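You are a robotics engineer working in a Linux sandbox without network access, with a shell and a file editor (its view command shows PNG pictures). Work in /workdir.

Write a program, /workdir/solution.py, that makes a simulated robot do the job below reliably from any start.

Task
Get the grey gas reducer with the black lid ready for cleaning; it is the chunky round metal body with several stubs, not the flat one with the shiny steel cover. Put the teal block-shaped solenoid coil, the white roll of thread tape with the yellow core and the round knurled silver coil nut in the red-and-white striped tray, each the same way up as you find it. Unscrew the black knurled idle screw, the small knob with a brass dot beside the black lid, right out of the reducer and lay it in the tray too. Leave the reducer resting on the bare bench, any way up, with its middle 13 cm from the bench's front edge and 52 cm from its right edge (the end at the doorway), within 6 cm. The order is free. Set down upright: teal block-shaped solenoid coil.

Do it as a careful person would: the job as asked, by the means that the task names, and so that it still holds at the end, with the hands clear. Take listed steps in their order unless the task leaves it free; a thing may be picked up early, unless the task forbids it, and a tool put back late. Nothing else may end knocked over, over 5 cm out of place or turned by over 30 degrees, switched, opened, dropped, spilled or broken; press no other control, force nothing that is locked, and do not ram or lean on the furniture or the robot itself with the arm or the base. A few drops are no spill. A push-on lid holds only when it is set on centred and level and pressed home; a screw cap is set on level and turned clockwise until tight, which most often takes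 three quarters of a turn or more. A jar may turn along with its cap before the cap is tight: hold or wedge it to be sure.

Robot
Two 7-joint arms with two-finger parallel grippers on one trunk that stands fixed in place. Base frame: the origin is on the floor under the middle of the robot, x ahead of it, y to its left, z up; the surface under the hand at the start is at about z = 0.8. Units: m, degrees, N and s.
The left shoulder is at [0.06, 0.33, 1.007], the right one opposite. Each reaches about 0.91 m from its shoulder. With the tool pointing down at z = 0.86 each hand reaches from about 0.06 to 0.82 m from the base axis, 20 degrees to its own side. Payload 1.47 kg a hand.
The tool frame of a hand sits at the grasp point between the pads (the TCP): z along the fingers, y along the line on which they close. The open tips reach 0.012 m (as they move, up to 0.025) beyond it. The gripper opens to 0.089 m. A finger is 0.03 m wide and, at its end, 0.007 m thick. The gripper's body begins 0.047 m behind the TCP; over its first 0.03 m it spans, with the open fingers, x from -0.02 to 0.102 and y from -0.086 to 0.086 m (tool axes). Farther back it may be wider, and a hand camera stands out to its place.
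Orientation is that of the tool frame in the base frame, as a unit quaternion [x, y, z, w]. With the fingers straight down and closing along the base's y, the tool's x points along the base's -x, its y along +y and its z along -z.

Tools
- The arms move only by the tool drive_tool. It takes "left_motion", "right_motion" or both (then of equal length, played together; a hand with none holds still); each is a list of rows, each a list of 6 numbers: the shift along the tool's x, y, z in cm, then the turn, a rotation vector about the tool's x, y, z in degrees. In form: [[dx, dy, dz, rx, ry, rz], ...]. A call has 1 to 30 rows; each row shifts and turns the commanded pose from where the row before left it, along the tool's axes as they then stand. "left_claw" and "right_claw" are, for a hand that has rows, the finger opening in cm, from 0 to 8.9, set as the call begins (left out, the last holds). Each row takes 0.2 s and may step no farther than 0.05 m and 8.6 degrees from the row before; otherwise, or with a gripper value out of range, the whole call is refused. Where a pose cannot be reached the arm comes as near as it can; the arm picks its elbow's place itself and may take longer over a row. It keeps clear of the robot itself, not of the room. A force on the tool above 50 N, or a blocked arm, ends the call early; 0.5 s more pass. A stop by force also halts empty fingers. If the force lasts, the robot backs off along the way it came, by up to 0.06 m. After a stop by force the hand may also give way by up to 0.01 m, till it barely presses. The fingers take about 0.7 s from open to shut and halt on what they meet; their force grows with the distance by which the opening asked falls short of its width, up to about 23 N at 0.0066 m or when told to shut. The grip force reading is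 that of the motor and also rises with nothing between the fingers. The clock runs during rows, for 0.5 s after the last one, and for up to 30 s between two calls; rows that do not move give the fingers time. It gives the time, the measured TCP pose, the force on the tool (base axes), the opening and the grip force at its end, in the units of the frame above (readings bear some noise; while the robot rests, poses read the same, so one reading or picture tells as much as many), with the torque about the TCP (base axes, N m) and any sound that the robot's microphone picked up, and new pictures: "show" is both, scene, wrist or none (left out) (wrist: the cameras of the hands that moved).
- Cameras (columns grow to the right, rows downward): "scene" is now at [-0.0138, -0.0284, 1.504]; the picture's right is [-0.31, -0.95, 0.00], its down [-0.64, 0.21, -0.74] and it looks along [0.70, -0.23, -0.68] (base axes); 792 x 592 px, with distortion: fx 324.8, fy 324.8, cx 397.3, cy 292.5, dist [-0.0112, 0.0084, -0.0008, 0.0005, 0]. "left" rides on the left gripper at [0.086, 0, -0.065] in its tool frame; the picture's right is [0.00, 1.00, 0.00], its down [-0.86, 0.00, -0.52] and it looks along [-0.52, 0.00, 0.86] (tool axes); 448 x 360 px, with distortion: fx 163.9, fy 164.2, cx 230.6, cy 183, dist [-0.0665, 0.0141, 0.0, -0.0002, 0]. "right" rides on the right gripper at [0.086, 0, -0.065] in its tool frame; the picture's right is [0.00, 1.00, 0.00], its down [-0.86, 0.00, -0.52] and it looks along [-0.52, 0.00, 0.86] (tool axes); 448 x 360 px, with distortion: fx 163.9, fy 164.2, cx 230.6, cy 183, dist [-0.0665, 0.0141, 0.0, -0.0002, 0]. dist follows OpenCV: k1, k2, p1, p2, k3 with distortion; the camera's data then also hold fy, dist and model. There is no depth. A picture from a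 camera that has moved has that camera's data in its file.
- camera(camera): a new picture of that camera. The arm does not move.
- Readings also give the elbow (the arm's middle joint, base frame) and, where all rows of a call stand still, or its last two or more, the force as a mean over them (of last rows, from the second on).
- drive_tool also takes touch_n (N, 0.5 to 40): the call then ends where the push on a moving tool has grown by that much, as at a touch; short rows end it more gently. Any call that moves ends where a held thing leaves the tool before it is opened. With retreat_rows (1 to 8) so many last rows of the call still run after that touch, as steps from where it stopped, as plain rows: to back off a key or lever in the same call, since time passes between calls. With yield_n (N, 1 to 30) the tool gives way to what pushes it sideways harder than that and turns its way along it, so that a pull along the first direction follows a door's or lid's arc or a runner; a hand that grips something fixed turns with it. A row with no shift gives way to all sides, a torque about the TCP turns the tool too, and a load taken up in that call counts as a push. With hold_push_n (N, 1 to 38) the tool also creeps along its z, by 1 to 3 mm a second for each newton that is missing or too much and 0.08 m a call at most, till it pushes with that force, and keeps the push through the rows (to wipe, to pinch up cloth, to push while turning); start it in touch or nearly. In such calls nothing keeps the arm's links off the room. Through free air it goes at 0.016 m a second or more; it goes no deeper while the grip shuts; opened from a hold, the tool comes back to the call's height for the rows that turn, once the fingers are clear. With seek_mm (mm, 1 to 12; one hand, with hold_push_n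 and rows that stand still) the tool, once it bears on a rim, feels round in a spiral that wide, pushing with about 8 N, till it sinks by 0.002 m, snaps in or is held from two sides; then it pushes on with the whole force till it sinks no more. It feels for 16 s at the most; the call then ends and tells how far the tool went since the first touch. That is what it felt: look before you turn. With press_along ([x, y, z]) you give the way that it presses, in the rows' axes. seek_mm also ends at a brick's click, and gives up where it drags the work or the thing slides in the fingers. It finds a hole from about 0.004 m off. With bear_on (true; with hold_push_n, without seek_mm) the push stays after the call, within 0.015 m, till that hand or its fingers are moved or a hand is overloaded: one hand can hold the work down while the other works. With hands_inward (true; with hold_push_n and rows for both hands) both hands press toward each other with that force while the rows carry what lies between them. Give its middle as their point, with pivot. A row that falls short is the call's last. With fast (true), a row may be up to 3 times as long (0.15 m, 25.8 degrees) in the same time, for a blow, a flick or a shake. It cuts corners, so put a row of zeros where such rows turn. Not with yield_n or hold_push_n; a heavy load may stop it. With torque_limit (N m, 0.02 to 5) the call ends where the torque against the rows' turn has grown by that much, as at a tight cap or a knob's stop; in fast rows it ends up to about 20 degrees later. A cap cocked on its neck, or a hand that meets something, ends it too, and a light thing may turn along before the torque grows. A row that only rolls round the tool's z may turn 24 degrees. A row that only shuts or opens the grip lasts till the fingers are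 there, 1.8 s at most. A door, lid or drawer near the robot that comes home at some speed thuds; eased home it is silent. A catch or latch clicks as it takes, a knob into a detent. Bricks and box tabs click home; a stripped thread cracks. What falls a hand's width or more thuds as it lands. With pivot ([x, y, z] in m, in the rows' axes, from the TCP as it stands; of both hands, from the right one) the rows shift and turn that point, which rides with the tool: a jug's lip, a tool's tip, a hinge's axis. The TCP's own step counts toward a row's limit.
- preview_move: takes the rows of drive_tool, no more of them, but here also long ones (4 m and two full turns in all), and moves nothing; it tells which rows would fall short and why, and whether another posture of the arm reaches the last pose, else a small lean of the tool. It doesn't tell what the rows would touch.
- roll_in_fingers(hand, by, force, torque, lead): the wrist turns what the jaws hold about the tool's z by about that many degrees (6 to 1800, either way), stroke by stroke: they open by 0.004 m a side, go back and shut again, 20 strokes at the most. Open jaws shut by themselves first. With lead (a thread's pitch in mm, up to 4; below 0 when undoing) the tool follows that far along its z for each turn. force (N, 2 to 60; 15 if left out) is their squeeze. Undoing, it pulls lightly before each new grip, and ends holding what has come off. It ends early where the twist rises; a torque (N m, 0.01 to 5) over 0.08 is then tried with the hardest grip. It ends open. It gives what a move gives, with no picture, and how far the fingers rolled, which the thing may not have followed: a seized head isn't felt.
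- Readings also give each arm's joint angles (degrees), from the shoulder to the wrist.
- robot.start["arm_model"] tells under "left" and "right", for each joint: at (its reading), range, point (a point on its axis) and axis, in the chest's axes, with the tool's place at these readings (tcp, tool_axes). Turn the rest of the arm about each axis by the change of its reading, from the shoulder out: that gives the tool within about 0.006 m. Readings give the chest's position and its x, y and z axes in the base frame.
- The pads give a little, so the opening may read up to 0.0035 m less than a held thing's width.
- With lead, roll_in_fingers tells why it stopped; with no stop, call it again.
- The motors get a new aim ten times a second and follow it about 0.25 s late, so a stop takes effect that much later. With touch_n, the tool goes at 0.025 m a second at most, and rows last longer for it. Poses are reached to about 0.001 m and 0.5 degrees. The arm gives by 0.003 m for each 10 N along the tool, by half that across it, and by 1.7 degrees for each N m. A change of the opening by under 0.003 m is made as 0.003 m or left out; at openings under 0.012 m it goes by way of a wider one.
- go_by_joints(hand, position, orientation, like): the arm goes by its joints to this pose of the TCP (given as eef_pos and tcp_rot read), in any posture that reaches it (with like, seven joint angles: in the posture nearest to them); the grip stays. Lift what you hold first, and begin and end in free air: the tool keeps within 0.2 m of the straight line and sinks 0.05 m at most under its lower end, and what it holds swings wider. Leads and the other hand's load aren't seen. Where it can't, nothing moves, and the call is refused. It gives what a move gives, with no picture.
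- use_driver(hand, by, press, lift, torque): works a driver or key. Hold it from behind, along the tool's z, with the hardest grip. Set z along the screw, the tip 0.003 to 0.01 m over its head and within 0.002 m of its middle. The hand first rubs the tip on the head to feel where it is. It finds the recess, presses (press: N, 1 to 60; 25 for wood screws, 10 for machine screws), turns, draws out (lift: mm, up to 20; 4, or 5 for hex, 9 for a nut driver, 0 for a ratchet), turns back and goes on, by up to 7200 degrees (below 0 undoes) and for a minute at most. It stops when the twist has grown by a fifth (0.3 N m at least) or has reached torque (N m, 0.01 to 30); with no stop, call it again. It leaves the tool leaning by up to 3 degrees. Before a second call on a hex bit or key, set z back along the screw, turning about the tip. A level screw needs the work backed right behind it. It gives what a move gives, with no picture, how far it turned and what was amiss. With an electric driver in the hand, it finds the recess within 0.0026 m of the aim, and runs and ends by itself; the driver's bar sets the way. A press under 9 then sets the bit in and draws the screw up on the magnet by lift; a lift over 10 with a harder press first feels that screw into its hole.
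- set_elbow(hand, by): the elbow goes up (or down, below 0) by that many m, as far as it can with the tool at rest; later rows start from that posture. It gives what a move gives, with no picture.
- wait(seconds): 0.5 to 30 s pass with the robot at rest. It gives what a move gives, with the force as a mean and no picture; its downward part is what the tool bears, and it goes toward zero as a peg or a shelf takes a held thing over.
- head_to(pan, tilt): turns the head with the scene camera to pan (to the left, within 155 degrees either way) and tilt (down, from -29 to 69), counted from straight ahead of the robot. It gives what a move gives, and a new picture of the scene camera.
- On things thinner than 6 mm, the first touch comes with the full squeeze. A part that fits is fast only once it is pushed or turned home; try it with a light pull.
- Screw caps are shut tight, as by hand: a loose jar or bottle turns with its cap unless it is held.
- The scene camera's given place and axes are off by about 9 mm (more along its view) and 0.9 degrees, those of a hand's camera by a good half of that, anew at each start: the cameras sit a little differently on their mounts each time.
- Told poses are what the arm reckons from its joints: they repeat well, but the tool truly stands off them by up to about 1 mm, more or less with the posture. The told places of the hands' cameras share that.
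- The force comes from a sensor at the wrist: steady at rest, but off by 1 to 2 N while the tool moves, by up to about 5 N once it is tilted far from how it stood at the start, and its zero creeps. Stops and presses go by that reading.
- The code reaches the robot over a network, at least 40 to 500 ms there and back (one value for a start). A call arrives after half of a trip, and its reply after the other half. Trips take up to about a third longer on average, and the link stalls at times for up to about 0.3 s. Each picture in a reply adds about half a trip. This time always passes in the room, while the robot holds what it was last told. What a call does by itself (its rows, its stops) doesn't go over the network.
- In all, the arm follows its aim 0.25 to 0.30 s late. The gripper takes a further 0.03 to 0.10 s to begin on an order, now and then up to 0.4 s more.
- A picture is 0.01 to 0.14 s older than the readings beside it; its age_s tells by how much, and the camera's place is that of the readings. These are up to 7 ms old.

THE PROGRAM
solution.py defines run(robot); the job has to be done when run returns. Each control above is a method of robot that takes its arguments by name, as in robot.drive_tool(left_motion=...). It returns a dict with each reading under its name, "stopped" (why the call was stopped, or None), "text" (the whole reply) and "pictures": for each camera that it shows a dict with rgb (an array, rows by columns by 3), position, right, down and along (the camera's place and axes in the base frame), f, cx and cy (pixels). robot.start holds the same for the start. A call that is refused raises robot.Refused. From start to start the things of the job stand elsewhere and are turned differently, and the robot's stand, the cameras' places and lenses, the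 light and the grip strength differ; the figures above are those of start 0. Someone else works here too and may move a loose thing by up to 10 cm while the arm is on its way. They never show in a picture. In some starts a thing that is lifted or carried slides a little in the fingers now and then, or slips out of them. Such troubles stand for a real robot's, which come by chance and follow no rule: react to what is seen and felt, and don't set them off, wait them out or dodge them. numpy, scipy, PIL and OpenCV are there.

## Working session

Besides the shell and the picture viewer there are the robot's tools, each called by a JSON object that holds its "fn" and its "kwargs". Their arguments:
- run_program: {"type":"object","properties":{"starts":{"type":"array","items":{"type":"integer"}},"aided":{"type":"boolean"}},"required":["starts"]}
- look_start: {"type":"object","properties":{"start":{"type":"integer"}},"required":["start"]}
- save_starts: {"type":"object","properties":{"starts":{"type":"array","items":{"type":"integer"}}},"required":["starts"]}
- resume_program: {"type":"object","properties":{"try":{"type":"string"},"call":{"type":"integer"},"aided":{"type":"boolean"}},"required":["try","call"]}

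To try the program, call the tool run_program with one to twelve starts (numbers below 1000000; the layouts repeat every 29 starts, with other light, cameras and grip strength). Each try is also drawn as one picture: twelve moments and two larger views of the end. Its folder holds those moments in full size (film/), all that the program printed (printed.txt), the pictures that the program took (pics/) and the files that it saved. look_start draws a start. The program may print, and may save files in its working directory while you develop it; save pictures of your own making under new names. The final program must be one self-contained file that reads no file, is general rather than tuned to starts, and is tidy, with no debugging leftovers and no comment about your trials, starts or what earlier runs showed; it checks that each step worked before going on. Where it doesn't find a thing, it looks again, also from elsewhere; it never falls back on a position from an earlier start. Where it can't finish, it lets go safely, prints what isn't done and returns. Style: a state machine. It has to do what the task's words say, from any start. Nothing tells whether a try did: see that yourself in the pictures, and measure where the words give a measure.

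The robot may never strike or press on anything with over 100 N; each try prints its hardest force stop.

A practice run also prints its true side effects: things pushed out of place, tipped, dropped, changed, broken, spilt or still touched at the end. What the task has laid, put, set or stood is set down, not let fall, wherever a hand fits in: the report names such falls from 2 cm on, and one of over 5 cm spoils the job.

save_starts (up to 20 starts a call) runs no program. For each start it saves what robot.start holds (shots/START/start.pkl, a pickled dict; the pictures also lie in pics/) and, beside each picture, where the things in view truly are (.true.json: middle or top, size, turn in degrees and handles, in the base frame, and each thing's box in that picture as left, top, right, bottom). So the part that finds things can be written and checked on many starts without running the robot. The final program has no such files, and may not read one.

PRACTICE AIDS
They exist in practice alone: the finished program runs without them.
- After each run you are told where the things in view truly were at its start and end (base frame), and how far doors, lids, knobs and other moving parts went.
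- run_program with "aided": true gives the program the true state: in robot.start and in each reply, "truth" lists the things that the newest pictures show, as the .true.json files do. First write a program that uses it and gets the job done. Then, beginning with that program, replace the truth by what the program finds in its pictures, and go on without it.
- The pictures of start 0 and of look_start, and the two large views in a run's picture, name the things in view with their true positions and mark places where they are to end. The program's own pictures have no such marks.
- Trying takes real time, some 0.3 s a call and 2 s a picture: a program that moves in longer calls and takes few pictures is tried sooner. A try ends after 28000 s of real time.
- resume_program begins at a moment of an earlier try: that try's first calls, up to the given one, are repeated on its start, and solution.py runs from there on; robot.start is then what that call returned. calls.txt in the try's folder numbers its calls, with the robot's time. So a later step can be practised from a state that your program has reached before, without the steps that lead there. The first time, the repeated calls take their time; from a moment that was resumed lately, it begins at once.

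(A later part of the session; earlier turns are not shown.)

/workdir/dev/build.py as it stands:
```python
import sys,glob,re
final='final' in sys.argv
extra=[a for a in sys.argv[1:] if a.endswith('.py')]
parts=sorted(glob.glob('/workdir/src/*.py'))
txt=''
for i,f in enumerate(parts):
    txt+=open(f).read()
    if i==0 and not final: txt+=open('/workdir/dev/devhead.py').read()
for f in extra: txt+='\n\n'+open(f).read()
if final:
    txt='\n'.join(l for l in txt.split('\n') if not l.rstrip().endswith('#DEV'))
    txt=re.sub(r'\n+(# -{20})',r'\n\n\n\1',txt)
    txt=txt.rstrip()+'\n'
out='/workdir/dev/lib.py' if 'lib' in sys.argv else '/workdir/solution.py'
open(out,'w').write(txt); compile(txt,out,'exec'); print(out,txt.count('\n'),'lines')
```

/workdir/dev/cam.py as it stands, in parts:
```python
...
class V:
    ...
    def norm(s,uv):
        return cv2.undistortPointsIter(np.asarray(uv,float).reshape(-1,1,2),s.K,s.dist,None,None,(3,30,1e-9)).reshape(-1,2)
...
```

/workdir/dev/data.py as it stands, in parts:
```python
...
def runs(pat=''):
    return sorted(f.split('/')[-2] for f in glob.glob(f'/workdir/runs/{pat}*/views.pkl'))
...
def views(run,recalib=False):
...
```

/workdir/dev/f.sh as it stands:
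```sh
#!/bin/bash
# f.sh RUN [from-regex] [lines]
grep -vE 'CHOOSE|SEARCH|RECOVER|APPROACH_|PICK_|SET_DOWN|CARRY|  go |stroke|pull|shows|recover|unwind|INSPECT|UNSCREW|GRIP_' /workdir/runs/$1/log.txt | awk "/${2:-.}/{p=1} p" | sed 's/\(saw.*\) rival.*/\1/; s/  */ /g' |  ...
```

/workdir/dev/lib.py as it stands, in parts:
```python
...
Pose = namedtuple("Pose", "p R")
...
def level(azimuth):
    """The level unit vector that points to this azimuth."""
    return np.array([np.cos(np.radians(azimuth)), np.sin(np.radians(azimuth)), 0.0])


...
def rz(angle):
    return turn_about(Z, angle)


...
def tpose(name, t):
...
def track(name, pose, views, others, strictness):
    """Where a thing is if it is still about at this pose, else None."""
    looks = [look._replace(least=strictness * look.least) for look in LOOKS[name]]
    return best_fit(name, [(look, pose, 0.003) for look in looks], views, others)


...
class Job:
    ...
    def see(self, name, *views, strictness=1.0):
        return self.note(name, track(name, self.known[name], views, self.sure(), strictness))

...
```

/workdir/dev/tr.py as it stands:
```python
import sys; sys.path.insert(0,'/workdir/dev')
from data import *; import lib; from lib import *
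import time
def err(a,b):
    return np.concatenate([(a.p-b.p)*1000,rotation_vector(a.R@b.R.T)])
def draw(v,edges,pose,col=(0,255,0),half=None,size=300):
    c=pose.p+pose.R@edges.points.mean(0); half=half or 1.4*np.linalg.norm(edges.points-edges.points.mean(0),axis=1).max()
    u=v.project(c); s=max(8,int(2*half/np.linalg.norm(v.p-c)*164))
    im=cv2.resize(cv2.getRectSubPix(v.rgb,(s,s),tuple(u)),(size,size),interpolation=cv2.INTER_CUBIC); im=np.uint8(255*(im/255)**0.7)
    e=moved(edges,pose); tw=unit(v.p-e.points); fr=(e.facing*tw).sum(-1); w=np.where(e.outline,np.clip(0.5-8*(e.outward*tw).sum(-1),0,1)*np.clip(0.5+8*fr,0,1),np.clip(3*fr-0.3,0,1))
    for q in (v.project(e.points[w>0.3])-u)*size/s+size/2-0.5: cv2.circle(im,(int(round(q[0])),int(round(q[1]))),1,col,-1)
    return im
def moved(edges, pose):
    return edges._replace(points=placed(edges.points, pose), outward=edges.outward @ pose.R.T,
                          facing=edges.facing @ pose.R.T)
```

{"fn": "run_program", "kwargs": {"starts": [20,12,3,5,8,14,17,23], "aided": true}}

```text
start 20: the program ran to its end; ended at 383 s after 172 calls; force stops 0; side effects: none; picture: runs/047_start20/film.png
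truly, at the start (base frame, m): teal solenoid coil middle [0.595, -0.002, 0.825], turned -125.0 degrees; striped card tray top [0.41, -0.07, 0.802], turned -90.0 degrees; thread tape spool middle [0.579, 0.087, 0.813], turned 108.0 degrees; knurled coil nut middle [0.655, -0.06, 0.811], turned -90.0 degrees; black-lidded gas reducer middle [0.733, 0.083, 0.857], turned 168.0 degrees; bench front strip top [0.41, 0.28, 0.8], turned -90.0 degrees; striped card tray middle [0.41, -0.07, 0.81], turned -90.0 degrees; black knurled idle screw middle [0.657, 0.07, 0.912], turned 168.0 degrees; hex key middle [0.575, -0.131, 0.807], turned -88.0 degrees
truly, at the end (base frame, m): teal solenoid coil middle [0.412, -0.128, 0.824], turned 0.0 degrees; striped card tray top [0.41, -0.07, 0.802], turned -90.0 degrees; thread tape spool middle [0.412, -0.059, 0.812], turned 126.0 degrees; knurled coil nut middle [0.655, -0.06, 0.811], turned -90.0 degrees; black-lidded gas reducer middle [0.42, 0.163, 0.852], turned 176.0 degrees; cotton waste wad middle [0.622, 0.758, 0.82]; floral cloth middle [0.718, 0.428, 0.804], its own corners [[0.534, 0.634, 0.801], [0.549, 0.22, 0.801], [0.893, 0.22, 0.801], [0.877, 0.644, 0.801]], 84% lying open
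truly, parts that move: pliers jaw turns from 0 (shut) to 32 (open) degrees: 0 at the start, 0 to 0 on the way, 0 at the end

start 12: the program ran to its end; ended at 347 s after 118 calls; force stops 0; side effects: none; picture: runs/047_start12/film.png
truly, at the start (base frame, m): teal solenoid coil middle [0.595, -0.052, 0.825], turned -125.0 degrees; striped card tray top [0.41, -0.12, 0.802], turned -90.0 degrees; thread tape spool middle [0.569, 0.051, 0.813], turned -171.0 degrees; knurled coil nut middle [0.655, -0.11, 0.811], turned -90.0 degrees; black-lidded gas reducer middle [0.733, 0.032, 0.857], turned 168.0 degrees; bench front strip top [0.41, 0.23, 0.8], turned -90.0 degrees; black knurled idle screw middle [0.657, 0.019, 0.912], turned 168.0 degrees; striped card tray middle [0.41, -0.12, 0.81], turned -90.0 degrees; hex key middle [0.575, -0.181, 0.807], turned -88.0 degrees
truly, at the end (base frame, m): teal solenoid coil middle [0.411, -0.177, 0.824], turned 0.0 degrees; striped card tray top [0.41, -0.12, 0.802], turned -90.0 degrees; thread tape spool middle [0.412, -0.116, 0.812], turned 99.0 degrees; knurled coil nut middle [0.655, -0.11, 0.811], turned -90.0 degrees; black-lidded gas reducer middle [0.41, 0.122, 0.852], turned -177.0 degrees; bench front strip top [0.41, 0.23, 0.8], turned -90.0 degrees; cotton waste wad middle [0.622, 0.708, 0.82]
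truly, parts that move: pliers jaw turns from 0 (shut) to 32 (open) degrees: 0 at the start, 0 to 0 on the way, 0 at the end

start 3: the program ran to its end; ended at 287 s after 127 calls; force stops 0; side effects: none; picture: runs/047_start3/film.png
truly, at the start (base frame, m): teal solenoid coil middle [0.645, -0.052, 0.825], turned -125.0 degrees; striped card tray top [0.46, -0.12, 0.802], turned -90.0 degrees; thread tape spool middle [0.627, 0.063, 0.813], turned 78.0 degrees; knurled coil nut middle [0.705, -0.11, 0.811], turned -90.0 degrees; black-lidded gas reducer middle [0.783, 0.032, 0.857], turned 168.0 degrees; bench front strip top [0.46, 0.23, 0.8], turned -90.0 degrees; striped card tray middle [0.46, -0.12, 0.81], turned -90.0 degrees; hex key middle [0.625, -0.181, 0.807], turned -88.0 degrees; black knurled idle screw middle [0.707, 0.019, 0.912], turned 168.0 degrees
truly, at the end (base frame, m): teal solenoid coil middle [0.462, -0.179, 0.824], turned 0.0 degrees; striped card tray top [0.46, -0.12, 0.802], turned -90.0 degrees; thread tape spool middle [0.462, -0.107, 0.812], turned 16.0 degrees; knurled coil nut middle [0.705, -0.11, 0.811], turned -90.0 degrees; black-lidded gas reducer middle [0.462, 0.121, 0.852], turned -177.0 degrees; bench front strip top [0.46, 0.23, 0.8], turned -90.0 degrees; cotton waste wad middle [0.672, 0.708, 0.82]
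truly, parts that move: pliers jaw turns from 0 (shut) to 32 (open) degrees: 0 at the start, 0 to 0 on the way, 0 at the end

start 5: the program ran to its end; ended at 666 s after 205 calls; force stops 0; side effects: none; picture: runs/047_start5/film.png
truly, at the start (base frame, m): teal solenoid coil middle [0.595, -0.102, 0.825], turned -125.0 degrees; striped card tray top [0.41, -0.17, 0.802], turned -90.0 degrees; thread tape spool middle [0.571, 0.049, 0.813], turned -84.0 degrees; knurled coil nut middle [0.655, -0.16, 0.811], turned -90.0 degrees; black-lidded gas reducer middle [0.733, -0.018, 0.857], turned 168.0 degrees; bench front strip top [0.41, 0.18, 0.8], turned -90.0 degrees; striped card tray middle [0.41, -0.17, 0.81], turned -90.0 degrees; black knurled idle screw middle [0.657, -0.031, 0.912], turned 168.0 degrees; hex key middle [0.575, -0.231, 0.807], turned -88.0 degrees; green screwdriver middle [0.612, -0.316, 0.817], turned -107.0 degrees
truly, at the end (base frame, m): teal solenoid coil middle [0.412, -0.23, 0.824], turned -1.0 degrees; striped card tray top [0.41, -0.17, 0.802], turned -90.0 degrees; thread tape spool middle [0.571, 0.048, 0.813], turned -83.0 degrees; knurled coil nut middle [0.655, -0.16, 0.811], turned -90.0 degrees; black-lidded gas reducer middle [0.496, 0.028, 0.853], turned -178.0 degrees; bench front strip top [0.41, 0.18, 0.8], turned -90.0 degrees; cotton waste wad middle [0.622, 0.658, 0.82]
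truly, parts that move: pliers jaw turns from 0 (shut) to 32 (open) degrees: 0 at the start, 0 to 0 on the way, 0 at the end
Not done: the thread tape is not in the tray, the right way up.
Not done: the reducer does not rest at its place on the bare bench.

start 8: the program ran to its end; ended at 336 s after 137 calls; force stops 0; side effects: none; picture: runs/047_start8/film.png
truly, at the start (base frame, m): teal solenoid coil middle [0.595, -0.052, 0.825], turned -125.0 degrees; striped card tray top [0.41, -0.12, 0.802], turned -90.0 degrees; thread tape spool middle [0.57, 0.055, 0.813], turned -15.0 degrees; knurled coil nut middle [0.655, -0.11, 0.811], turned -90.0 degrees; black-lidded gas reducer middle [0.733, 0.032, 0.857], turned 168.0 degrees; bench front strip top [0.41, 0.23, 0.8], turned -90.0 degrees; striped card tray middle [0.41, -0.12, 0.81], turned -90.0 degrees; black knurled idle screw middle [0.657, 0.019, 0.912], turned 168.0 degrees; hex key middle [0.575, -0.181, 0.807], turned -88.0 degrees; green screwdriver middle [0.612, -0.266, 0.817], turned -107.0 degrees
truly, at the end (base frame, m): teal solenoid coil middle [0.412, -0.179, 0.824], turned 0.0 degrees; striped card tray top [0.41, -0.12, 0.802], turned -90.0 degrees; thread tape spool middle [0.412, -0.107, 0.812], turned -47.0 degrees; knurled coil nut middle [0.655, -0.11, 0.811], turned -90.0 degrees; black-lidded gas reducer middle [0.418, 0.112, 0.852], turned 177.0 degrees; bench front strip top [0.41, 0.23, 0.8], turned -90.0 degrees; cotton waste wad middle [0.622, 0.708, 0.82]
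truly, parts that move: pliers jaw turns from 0 (shut) to 32 (open) degrees: 0 at the start, 0 to 0 on the way, 0 at the end

start 14: the program ran to its end; ended at 290 s after 118 calls; force stops 1, the hardest at 50 N; side effects: none; picture: runs/047_start14/film.png
truly, at the start (base frame, m): teal solenoid coil middle [0.595, -0.052, 0.825], turned -125.0 degrees; striped card tray top [0.41, -0.12, 0.802], turned -90.0 degrees; thread tape spool middle [0.581, 0.056, 0.813], turned -87.0 degrees; knurled coil nut middle [0.655, -0.11, 0.811], turned -90.0 degrees; black-lidded gas reducer middle [0.733, 0.032, 0.857], turned 168.0 degrees; bench front strip top [0.41, 0.23, 0.8], turned -90.0 degrees; striped card tray middle [0.41, -0.12, 0.81], turned -90.0 degrees; black knurled idle screw middle [0.657, 0.019, 0.912], turned 168.0 degrees; hex key middle [0.575, -0.181, 0.807], turned -88.0 degrees
truly, at the end (base frame, m): teal solenoid coil middle [0.41, -0.182, 0.824], turned 0.0 degrees; striped card tray top [0.41, -0.12, 0.802], turned -90.0 degrees; thread tape spool middle [0.41, -0.118, 0.812], turned -22.0 degrees; knurled coil nut middle [0.655, -0.11, 0.811], turned -90.0 degrees; black-lidded gas reducer middle [0.409, 0.121, 0.852], turned -177.0 degrees; bench front strip top [0.41, 0.23, 0.8], turned -90.0 degrees; cotton waste wad middle [0.622, 0.708, 0.82]
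truly, parts that move: pliers jaw turns from 0 (shut) to 32 (open) degrees: 0 at the start, 0 to 0 on the way, 0 at the end

start 17: the program ran to its end; ended at 284 s after 115 calls; force stops 0; side effects: none; picture: runs/047_start17/film.png
truly, at the start (base frame, m): teal solenoid coil middle [0.595, -0.002, 0.825], turned -125.0 degrees; striped card tray top [0.41, -0.07, 0.802], turned -90.0 degrees; thread tape spool middle [0.572, 0.121, 0.813], turned 12.0 degrees; knurled coil nut middle [0.655, -0.06, 0.811], turned -90.0 degrees; black-lidded gas reducer middle [0.733, 0.083, 0.857], turned 168.0 degrees; bench front strip top [0.41, 0.28, 0.8], turned -90.0 degrees; striped card tray middle [0.41, -0.07, 0.81], turned -90.0 degrees; hex key middle [0.575, -0.131, 0.807], turned -88.0 degrees; black knurled idle screw middle [0.657, 0.07, 0.912], turned 168.0 degrees; green screwdriver middle [0.612, -0.216, 0.817], turned -107.0 degrees
truly, at the end (base frame, m): teal solenoid coil middle [0.417, -0.119, 0.824], turned 90.0 degrees; striped card tray top [0.41, -0.07, 0.802], turned -90.0 degrees; thread tape spool middle [0.412, -0.067, 0.812], turned 90.0 degrees; knurled coil nut middle [0.655, -0.06, 0.811], turned -90.0 degrees; black-lidded gas reducer middle [0.413, 0.17, 0.852], turned -178.0 degrees; bench front strip top [0.41, 0.28, 0.8], turned -90.0 degrees; cotton waste wad middle [0.622, 0.758, 0.82]; floral cloth middle [0.718, 0.428, 0.804], its own corners [[0.534, 0.634, 0.801], [0.549, 0.22, 0.801], [0.893, 0.22, 0.801], [0.877, 0.644, 0.801]], 84% lying open
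truly, parts that move: pliers jaw turns from 0 (shut) to 32 (open) degrees: 0 at the start, 0 to 0 on the way, 0 at the end

start 23: the program ran to its end; ended at 288 s after 116 calls; force stops 0; side effects: none; picture: runs/047_start23/film.png
truly, at the start (base frame, m): teal solenoid coil middle [0.595, -0.002, 0.825], turned -125.0 degrees; striped card tray top [0.41, -0.07, 0.802], turned -90.0 degrees; thread tape spool middle [0.568, 0.103, 0.813], turned 108.0 degrees; knurled coil nut middle [0.655, -0.06, 0.811], turned -90.0 degrees; black-lidded gas reducer middle [0.733, 0.082, 0.857], turned 168.0 degrees; bench front strip top [0.41, 0.28, 0.8], turned -90.0 degrees; striped card tray middle [0.41, -0.07, 0.81], turned -90.0 degrees; hex key middle [0.575, -0.131, 0.807], turned -88.0 degrees; black knurled idle screw middle [0.657, 0.069, 0.912], turned 168.0 degrees; green screwdriver middle [0.612, -0.216, 0.817], turned -107.0 degrees; 19 mm spanner middle [0.705, -0.188, 0.809], turned -87.0 degrees
truly, at the end (base frame, m): teal solenoid coil middle [0.416, -0.119, 0.824], turned 90.0 degrees; striped card tray top [0.41, -0.07, 0.802], turned -90.0 degrees; thread tape spool middle [0.412, -0.067, 0.812], turned 19.0 degrees; knurled coil nut middle [0.655, -0.06, 0.811], turned -90.0 degrees; black-lidded gas reducer middle [0.41, 0.171, 0.852], turned -177.0 degrees; bench front strip top [0.41, 0.28, 0.8], turned -90.0 degrees; cotton waste wad middle [0.622, 0.758, 0.82]; floral cloth middle [0.718, 0.428, 0.804], its own corners [[0.534, 0.634, 0.801], [0.549, 0.22, 0.801], [0.893, 0.22, 0.801], [0.877, 0.644, 0.801]], 84% lying open
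truly, parts that move: pliers jaw turns from 0 (shut) to 32 (open) degrees: 0 at the start, 0 to 0 on the way, 0 at the end
```

```bash
cd /workdir; for r in 047_start5 047_start14; do echo == $r; bash dev/f.sh $r "INJECT" 46 | grep -v "^left\|^right\|^chest\|^head\|^rig"; done; grep -v "^0[0-9]*_start[0-9]*\( \.\)* *$" dev/t41.out; wc -l dev/t41.out
```

```text
== 047_start5
 129.2 INJECT 21 33
 131.6 SETBACK injected drop
 137.8 ~ tape [0.571, 0.049, 0.813] -84.0 0 -> [0.568, 0.055, 0.825] -85.0 28
 137.8 ~ reducer [0.549, 0.029, 0.866] 176.0 54 -> [0.544, 0.03, 0.858] -176.0 61
 137.8 ~ screw [0.475, 0.012, 0.923] 176.0 54 -> [0.465, -0.004, 0.897] -176.0 61
 137.8 sunk 4.3 [0.5 1.1 1.4]
 164.6 saw reducer 3 views 0.69/176 err [1.1 1.1 0.7] yaw 1.3 tilt 62/61
 195.3 saw reducer 3 views 0.70/165 err [ 1.2 1.2 -0.3] yaw 1.2 tilt 61/61 
 198.3 missed reducer 1 views rival 0.42/29 at [0.549 0.031 0.858] truth [0.544, 0.03, 0.858]
 225.8 saw reducer 3 views 0.68/168 err [1.2 1.3 0.3] yaw 1.1 tilt 62/61
 257.2 saw reducer 3 views 0.71/165 err [ 1.4 1.1 -0.5] yaw 1.2 tilt 61/61 
 260.4 missed reducer 1 views rival 0.42/29 at [0.549 0.031 0.858] truth [0.544, 0.03, 0.858]
 288.1 saw reducer 3 views 0.68/167 err [1.7 1.5 0.4] yaw 1.1 tilt 62/61
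 319.7 saw reducer 3 views 0.71/165 err [ 1. 0.8 -0.4] yaw 1.2 tilt 61/61 
 322.9 missed reducer 1 views rival 0.41/28 at [0.548 0.03 0.858] truth [0.544, 0.03, 0.858]
 350.8 saw reducer 3 views 0.68/166 err [1.7 1.1 0.5] yaw 1.1 tilt 62/61
 350.8 POSTPONE tape
 384.1 saw reducer 3 views 0.71/165 err [ 0.9 0.6 -0.7] yaw 1.3 tilt 61/61 
 387.3 missed reducer 1 views rival 0.43/29 at [0.548 0.03 0.857] truth [0.544, 0.03, 0.858]
 415.1 saw reducer 3 views 0.68/167 err [2.1 1.4 0.6] yaw 1.0 tilt 62/61
 446.0 saw reducer 3 views 0.71/166 err [ 1.3 1.1 -0.3] yaw 1.1 tilt 61/61 
 449.2 missed reducer 1 views rival 0.42/29 at [0.548 0.03 0.858] truth [0.544, 0.03, 0.858]
 476.9 saw reducer 3 views 0.68/167 err [1.5 1. 0.1] yaw 1.1 tilt 61/61
 508.3 saw reducer 3 views 0.71/164 err [ 1.7 0.9 -0.3] yaw 0.8 tilt 61/61 
 511.6 missed reducer 1 views rival 0.41/28 at [0.548 0.03 0.858] truth [0.544, 0.03, 0.858]
 539.8 saw reducer 3 views 0.68/168 err [1.5 1.3 0.4] yaw 1.1 tilt 62/61
 571.6 saw reducer 3 views 0.71/166 err [ 1.1 1.1 -0.2] yaw 1.0 tilt 61/61 
 574.8 saw reducer 1 views 0.43/29 err [ 3.7 0.4 -0.2] yaw -1.0 tilt 61/61 
 574.8 saw reducer 4 views 0.66/193 err [1.6 1.4 0.7] yaw 0.9 tilt 62/61 
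 583.5 short 1.2 0.3 [1.5 1.1 1.6] [ -47.4 77.7 78.4 121.9 -37.1 18.7 -158.4]
 585.8 ~ tape [0.568, 0.055, 0.825] -85.0 28 -> [0.571, 0.048, 0.813] -83.0 0
 585.8 width 0.0753 [ 1.58 -1.16 1.33]
 585.8 carry bench foot 0.820 heading -177 slot [242. 0. 52.]
 592.9 ~ reducer [0.544, 0.03, 0.858] -175.0 61 -> [0.488, 0.047, 0.874] -176.0 60
 592.9 ~ screw [0.465, -0.004, 0.896] -175.0 61 -> [0.413, 0.014, 0.92] -176.0 60
 592.9 INJECT 11 18
 595.2 ~ reducer [0.488, 0.047, 0.874] -176.0 60 -> [0.49, 0.044, 0.868] -175.0 48
 595.2 ~ screw [0.413, 0.014, 0.92] -176.0 60 -> [0.415, 0.021, 0.92] -175.0 48
 595.2 SETBACK injected drop
 600.5 ~ reducer [0.49, 0.042, 0.867] -175.0 50 -> [0.491, 0.031, 0.855] -176.0 60
 600.5 ~ screw [0.415, 0.018, 0.918] -175.0 50 -> [0.416, -0.001, 0.902] -177.0 60
 600.5 sunk 8.1 [3.2 1.5 2.3]
 603.0 ~ reducer [0.491, 0.031, 0.855] -176.0 60 -> [0.496, 0.028, 0.853] -178.0 61
 603.0 ~ screw [0.416, -0.001, 0.902] -177.0 60 -> [0.425, -0.003, 0.907] -178.0 61
 629.1 saw reducer 3 views 0.70/172 err [0.9 1.6 0.2] yaw 0.9 tilt 61/61
 629.1 POSTPONE tape
== 047_start14
 106.3 INJECT 21 34
 108.1 ~ reducer [0.559, 0.08, 0.88] 176.0 61 -> [0.56, 0.077, 0.874] 176.0 47
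 108.1 ~ screw [0.486, 0.057, 0.935] 176.0 61 -> [0.488, 0.067, 0.934] 176.0 47
 108.1 SETBACK injected drop
 113.2 ~ reducer [0.56, 0.076, 0.873] 176.0 48 -> [0.554, 0.064, 0.859] 177.0 60
 113.2 ~ screw [0.488, 0.064, 0.933] 176.0 48 -> [0.476, 0.04, 0.906] 177.0 60
 113.2 sunk 6.5 [-1.6 0.2 1. ]
 116.2 ~ screw [0.476, 0.04, 0.906] 177.0 60 -> [0.472, 0.032, 0.898] 180.0 62
 136.2 saw reducer 3 views 0.74/190 err [-1.3 0.6 -0.8] yaw 0.3 tilt 63/62
 149.0 saw reducer 3 views 0.73/174 err [-1.5 0.1 -0.9] yaw 0.4 tilt 62/62 
 151.1 saw reducer 1 views 0.58/39 err [ 0.9 -1. -0.9] yaw -2.4 tilt 62/62 
 151.1 saw reducer 4 views 0.70/207 err [-1. -0.2 -0.4] yaw 0.0 tilt 62/62 
 158.0 short 0.5 0.2 [-0.4 0.3 -0.6] [ -40.5 71.5 74.5 121.2 -31.3 9. -155.2]
 159.9 width 0.0752 [-0.98 0.25 1.58]
 159.9 carry bench foot 0.820 heading -177 slot [242. 1. 52.]
 166.4 ~ reducer [0.552, 0.061, 0.858] 180.0 62 -> [0.498, 0.084, 0.876] -179.0 61
 166.4 ~ screw [0.472, 0.032, 0.898] 180.0 62 -> [0.421, 0.054, 0.922] -179.0 61
 166.4 INJECT 11 19
 167.2 ~ screw [0.421, 0.054, 0.922] -179.0 61 -> [0.423, 0.064, 0.924] -178.0 46
 167.2 SETBACK injected drop
 172.2 ~ reducer [0.499, 0.078, 0.868] -178.0 48 -> [0.499, 0.066, 0.854] -180.0 60
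 172.2 ~ screw [0.423, 0.059, 0.921] -178.0 48 -> [0.423, 0.038, 0.903] -180.0 60
 172.2 sunk 7.4 [2.1 0.6 1.1]
 175.1 ~ screw [0.423, 0.038, 0.903] -180.0 60 -> [0.431, 0.036, 0.907] 179.0 61
 197.9 saw reducer 3 views 0.74/184 err [-1.3 0.2 -0.1] yaw 0.6 tilt 61/61
 223.8 saw reducer 3 views 0.75/168 err [-0.9 -0.1 -0.6] yaw 0.3 tilt 61/61 
 225.4 saw reducer 1 views 0.59/40 err [ 2.2 0.4 -0.6] yaw -2.2 tilt 61/61 
 225.4 saw reducer 4 views 0.73/206 err [-0.2 -0.1 -0.3] yaw 0.1 tilt 61/61 
 232.6 short 1.0 0.1 [ 0.3 0.3 -0.4] [ -41.6 66. 75.4 127.9 -16.9 8.4 -156. ]
 234.4 width 0.0752 [-0.23 -0.31 0.78]
 234.4 carry bench foot 0.820 heading -177 slot [242. 1. 52.]
 239.1 ~ reducer [0.503, 0.063, 0.852] 179.0 61 -> [0.504, 0.061, 0.862] 179.0 60
 239.1 ~ screw [0.431, 0.036, 0.907] 179.0 61 -> [0.431, 0.035, 0.916] 179.0 60
 241.2 ~ reducer [0.504, 0.061, 0.862] 179.0 60 -> [0.502, 0.065, 0.876] 179.0 61
 241.2 ~ screw [0.431, 0.035, 0.916] 179.0 60 -> [0.43, 0.038, 0.929] 179.0 61
 242.6 ~ reducer [0.502, 0.065, 0.876] 179.0 61 -> [0.475, 0.081, 0.873] 180.0 61
 242.6 ~ screw [0.43, 0.038, 0.929] 179.0 61 -> [0.403, 0.053, 0.927] 180.0 61
 243.8 ~ reducer [0.475, 0.081, 0.873] 180.0 61 -> [0.448, 0.097, 0.873] -179.0 61
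 243.8 ~ screw [0.403, 0.053, 0.927] 180.0 61 -> [0.377, 0.067, 0.928] -179.0 61
 245.1 ~ reducer [0.448, 0.097, 0.873] -179.0 61 -> [0.42, 0.115, 0.874] -178.0 61
 245.1 ~ screw [0.377, 0.067, 0.928] -179.0 61 -> [0.349, 0.084, 0.928] -178.0 61
 245.9 ~ reducer [0.42, 0.115, 0.874] -178.0 61 -> [0.41, 0.12, 0.873] -178.0 61
 245.9 ~ screw [0.349, 0.084, 0.928] -178.0 61 -> [0.339, 0.088, 0.928] -178.0 61
 248.7 ~ reducer [0.41, 0.12, 0.873] -178.0 61 -> [0.41, 0.121, 0.853] -177.0 61
 248.7 ~ screw [0.339, 0.088, 0.928] -178.0 61 -> [0.34, 0.089, 0.907] -177.0 61
 248.7 down True [-0.6 0.8 -0.8] [ 0.2 1.6 -11.4] 0.0749
34 dev/t41.out
```

```bash
cd /workdir; grep -n -i -B6 -A14 "force on\|overload\|stopped by\|SETBACK t" runs/047_start14/log.txt | grep -v "~ screw" | cut -c1-190 | head -70; grep -h "reducer 1 views" runs/03[4-8]*/log.txt runs/04*/log.txt | sed 's/.*1 views \(rival \)\?\([0-9.]*\).*/\2/' | sort -n | uniq -c | tr '\n' ';'
```

```text
      1 0.16;      1 0.17;      1 0.29;      2 0.41;      3 0.42;      2 0.43;      1 0.44;      1 0.45;      1 0.46;      5 0.48;      2 0.49;      8 0.50;      7 0.51;     11 0.52;     16 0.53;     11 0.54;      6 0.55;      8 0.56;      6 0.57;      4 0.58;      6 0.59;      3 0.60;      3 0.61;      2 0.62;      3 0.63;      2 0.65;      1 0.66;      1 0.67;      1 0.68;      1 0.70;      3 0.71;      4 0.72;      2 0.73;
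```

```bash
cd /workdir; grep -v "~ screw" runs/047_start14/log.txt | grep -v "^left" | awk '!/~ reducer/' | sed -n '1,200p' | cut -c1-170 | grep -n "early\|down\|sunk\|SETBACK\|short\|width\|go right.*[a-z] [a-z]\|SOUND\|stopped" | head -40
```

```text
15:  60.8    width 0.0358 [0.42 0.56 0.79]
23:  75.3    down True [ 0.2 -0.   1.5] [0.6 0.3 0.3] 0.0358
32:  95.0    short 0.4 0.2 [ 0.1 -0.1 -0.3] [ -22.8   72.7   67.3   80.7   -8.7   27.2 -160.6]
33:  97.1    width 0.0752 [-0.55 -0.27  2.13]
37: 108.1 SETBACK injected drop
40: 113.2    sunk 6.5 [-1.6  0.2  1. ]
51: 158.0    short 0.5 0.2 [-0.4  0.3 -0.6] [ -40.5   71.5   74.5  121.2  -31.3    9.  -155.2]
52: 159.9    width 0.0752 [-0.98  0.25  1.58]
56: 167.2 SETBACK injected drop
59: 172.2    sunk 7.4 [2.1 0.6 1.1]
71: 232.6    short 1.0 0.1 [ 0.3  0.3 -0.4] [ -41.6   66.    75.4  127.9  -16.9    8.4 -156. ]
72: 234.4    width 0.0752 [-0.23 -0.31  0.78]
78: 248.7    down True [-0.6  0.8 -0.8] [  0.2   1.6 -11.4] 0.0749
79: 251.4    sunk -2.4 [-0.1   0.06 -1.57]
87: 271.4    width 0.0544 [-0.11  0.42 -0.12]
94: 281.9    down True [-0.2  0.3  1.2] [-0.4  0.3 -0.8] 0.0544
```

```bash
cd /workdir; awk '$1>=106 && $1<=136' runs/047_start14/log.txt | grep -v "~ " | cut -c1-170;  awk '$1>=166 && $1<=200' runs/047_start14/log.txt | grep -v "~ "| cut -c1-170; awk '$1>=245' runs/047_start14/log.txt | grep -v "~ "| cut -c1-170; grep -v "drive_tool$\|camera$\|go_by_joints$" runs/047_start14/calls.txt; ls runs/047_start14 runs/047_start14/film
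```

```text
 106.3    INJECT 21 34
 108.1 SETBACK injected drop
 108.1 RECOVER reducer
 108.1    recover [0.5549 0.0709 0.9187] 0.0858 [-0.02 -2.19 -6.02] the held thing left the tool
 113.2    sunk 6.5 [-1.6  0.2  1. ]
 116.2    go right [ 0.545 -0.037  0.943] err 5.2 mm 0.4 deg [ -57   66   84  125  -17   23 -156] 
 116.2 CHOOSE reducer
 116.2 SEARCH reducer
 119.0    unwind [ -70.   15.  116.  118.  -10.   43. -101.]
 166.4    INJECT 11 19
 167.2 SETBACK injected drop
 167.2 RECOVER reducer
 167.2    recover [0.4908 0.0732 0.914 ] 0.0845 [  0.51   1.54 -12.83] the held thing left the tool
 172.2    sunk 7.4 [2.1 0.6 1.1]
 175.1    go right [ 0.486 -0.031  0.942] err 4.8 mm 0.2 deg [ -64   72   86  136  -31   20 -152] 
 175.1 CHOOSE reducer
 175.1 SEARCH reducer
 178.1    unwind [-76.  25. 127. 126. -20.  45. -95.]
 197.9    saw reducer 3 views 0.74/184 err [-1.3  0.2 -0.1] yaw 0.6 tilt 61/61 rival 0.31/39 at [0.641 0.037 0.853]
 197.9 CHOOSE reducer
 197.9 GRIP_REDUCER reducer
 245.9 SET_DOWN reducer
 248.7    down True [-0.6  0.8 -0.8] [  0.2   1.6 -11.4] 0.0749
 251.4    sunk -2.4 [-0.1   0.06 -1.57]
 253.5    saw reducer 1 views 0.53/36 err [1.7 0.1 0.3] yaw -1.5 tilt 61/61 
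 253.5 CHOOSE reducer
 253.5 APPROACH_PART tape
 253.5    plan right [0.58  0.055 0.828] heading 28 lean 0 w 0.055 open 0.075  
 264.8    saw tape 1 views 0.82/54 err [-0.9 -1.  -0.4] yaw 0.0 tilt 0/0 
 264.8 PICK_PART tape
 266.3    saw tape 1 views 0.82/54 err [-0.9 -1.2 -0.4] yaw 0.0 tilt 0/0 
 271.4    width 0.0544 [-0.11  0.42 -0.12]
 271.4 CARRY tape
 271.4    carry  foot 0.859 heading 90 slot [ 2.  0. 10.]
 277.1    shows [0.64]
 277.1 SET_DOWN tape
 281.9    down True [-0.2  0.3  1.2] [-0.4  0.3 -0.8] 0.0544
 285.4    saw tape 1 views 0.74/48 err [ 0.  -1.8 -2. ] yaw 0.0 tilt 0/0 
 285.4 CHOOSE tape
 285.4 INSPECT tape
 285.4 CHOOSE tape
 285.4 FINISH tape
runs/047_start14:
calls.txt
film
film.png
log.txt
pics
printed.txt
solution.py
views.pkl

runs/047_start14/film:
00_0s.png
01_12s.png
02_59s.png
03_75s.png
04_88s.png
05_113s.png
06_134s.png
07_166s.png
08_194s.png
09_222s.png
10_262s.png
11_290s.png
```

```bash
cd /workdir; python3 dev/build.py lib; cat > dev/t42.py <<'EOF'
from tr import *
lib.log=lambda *a:None
notes=[]
def ds(name,best,n,k): notes.append(n[0])
lib.dev_seen=ds
rng=np.random.default_rng(0)
good=[];bad=[]
for run in runs('03')+runs('04'):
    try: recs=views(run)
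    except Exception: continue
    for r in recs:
        if r['chain'][-1]=='grip_reducer' and 'look_at_reducer' not in r['chain']:
            T=tpose('reducer',r['truth']['reducer'])
            track('reducer',T,[r['v']],{},0.1); good.append(notes[-1][1])
            for k in range(6):
                P=Pose(T.p+rng.uniform(0.015,0.1)*level(rng.uniform(0,360)),rz(rng.uniform(-15,15))@T.R)
                track('reducer',P,[r['v']],{},0.1); n=notes[-1]
                if np.linalg.norm(n[3].p-T.p)>0.008 and n[2]>11: bad.append(n[1])
print(len(good),np.percentile(good,[0,2,10,50]).round(2)); print(len(bad),np.percentile(bad,[50,90,98,99.5,100]).round(2))
EOF
cd dev; timeout 550 python3 t42.py; cat t41.out | grep -v "^0[0-9]*_start[0-9]*\( \.\)* *$"; wc -l t41.out
```

```text
/workdir/dev/lib.py 1660 lines
98 [0.28 0.3  0.32 0.54]
193 [0.2  0.28 0.37 0.39 0.45]
37 t41.out
```

```bash
cd /workdir; python3 - <<'EOF'
import sys
sys.path.insert(0,'dev'); from sub import sub
sub('50', '''self.see("reducer", views[-1]) and''', '''self.see("reducer", views[-1], strictness=0.85) and''')
EOF
python3 dev/build.py; pkill -f t41.py; cat dev/t41.out | awk '{printf "%s; ", $0}' | cut -c1-1200
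```

```text
/workdir/solution.py 1660 lines
034_start107 . .; 035_start100 . . .; 035_start107 . .; 035_start26 . .; 035_start30 . .; 035_start31 . .; 035_start33 . .; 035_start34 . .; 035_start36 . .; 036_start100 . . . . .; 036_start26 . . . . .; 036_start27 . . . . . .; 036_start28 . . . . .; 036_start34 . . . . .; 037_start100 . . . . .; 037_start26 . . . . . .; 037_start27 . . . . .; 037_start34 . . . . .; 038_start100 . . . . .; 038_start26 . . . . . .; 038_start28 . . . . .; 038_start39 . . . . .; 027_start26 . . . . . .; 027_start27 . . . . .; 027_start28 . . . . .; 027_start39 . . . . .; 026_start18 . .; 026_start30 . . .; 026_start34 . . . .; 026_start35 . .; 025_start29 . .; 025_start30 . . .; 025_start31 . . .; 025_start32 . .; 025_start33 . . .; 025_start34 . . .; 025_start35 . .; 025_start36 . . .; 
```

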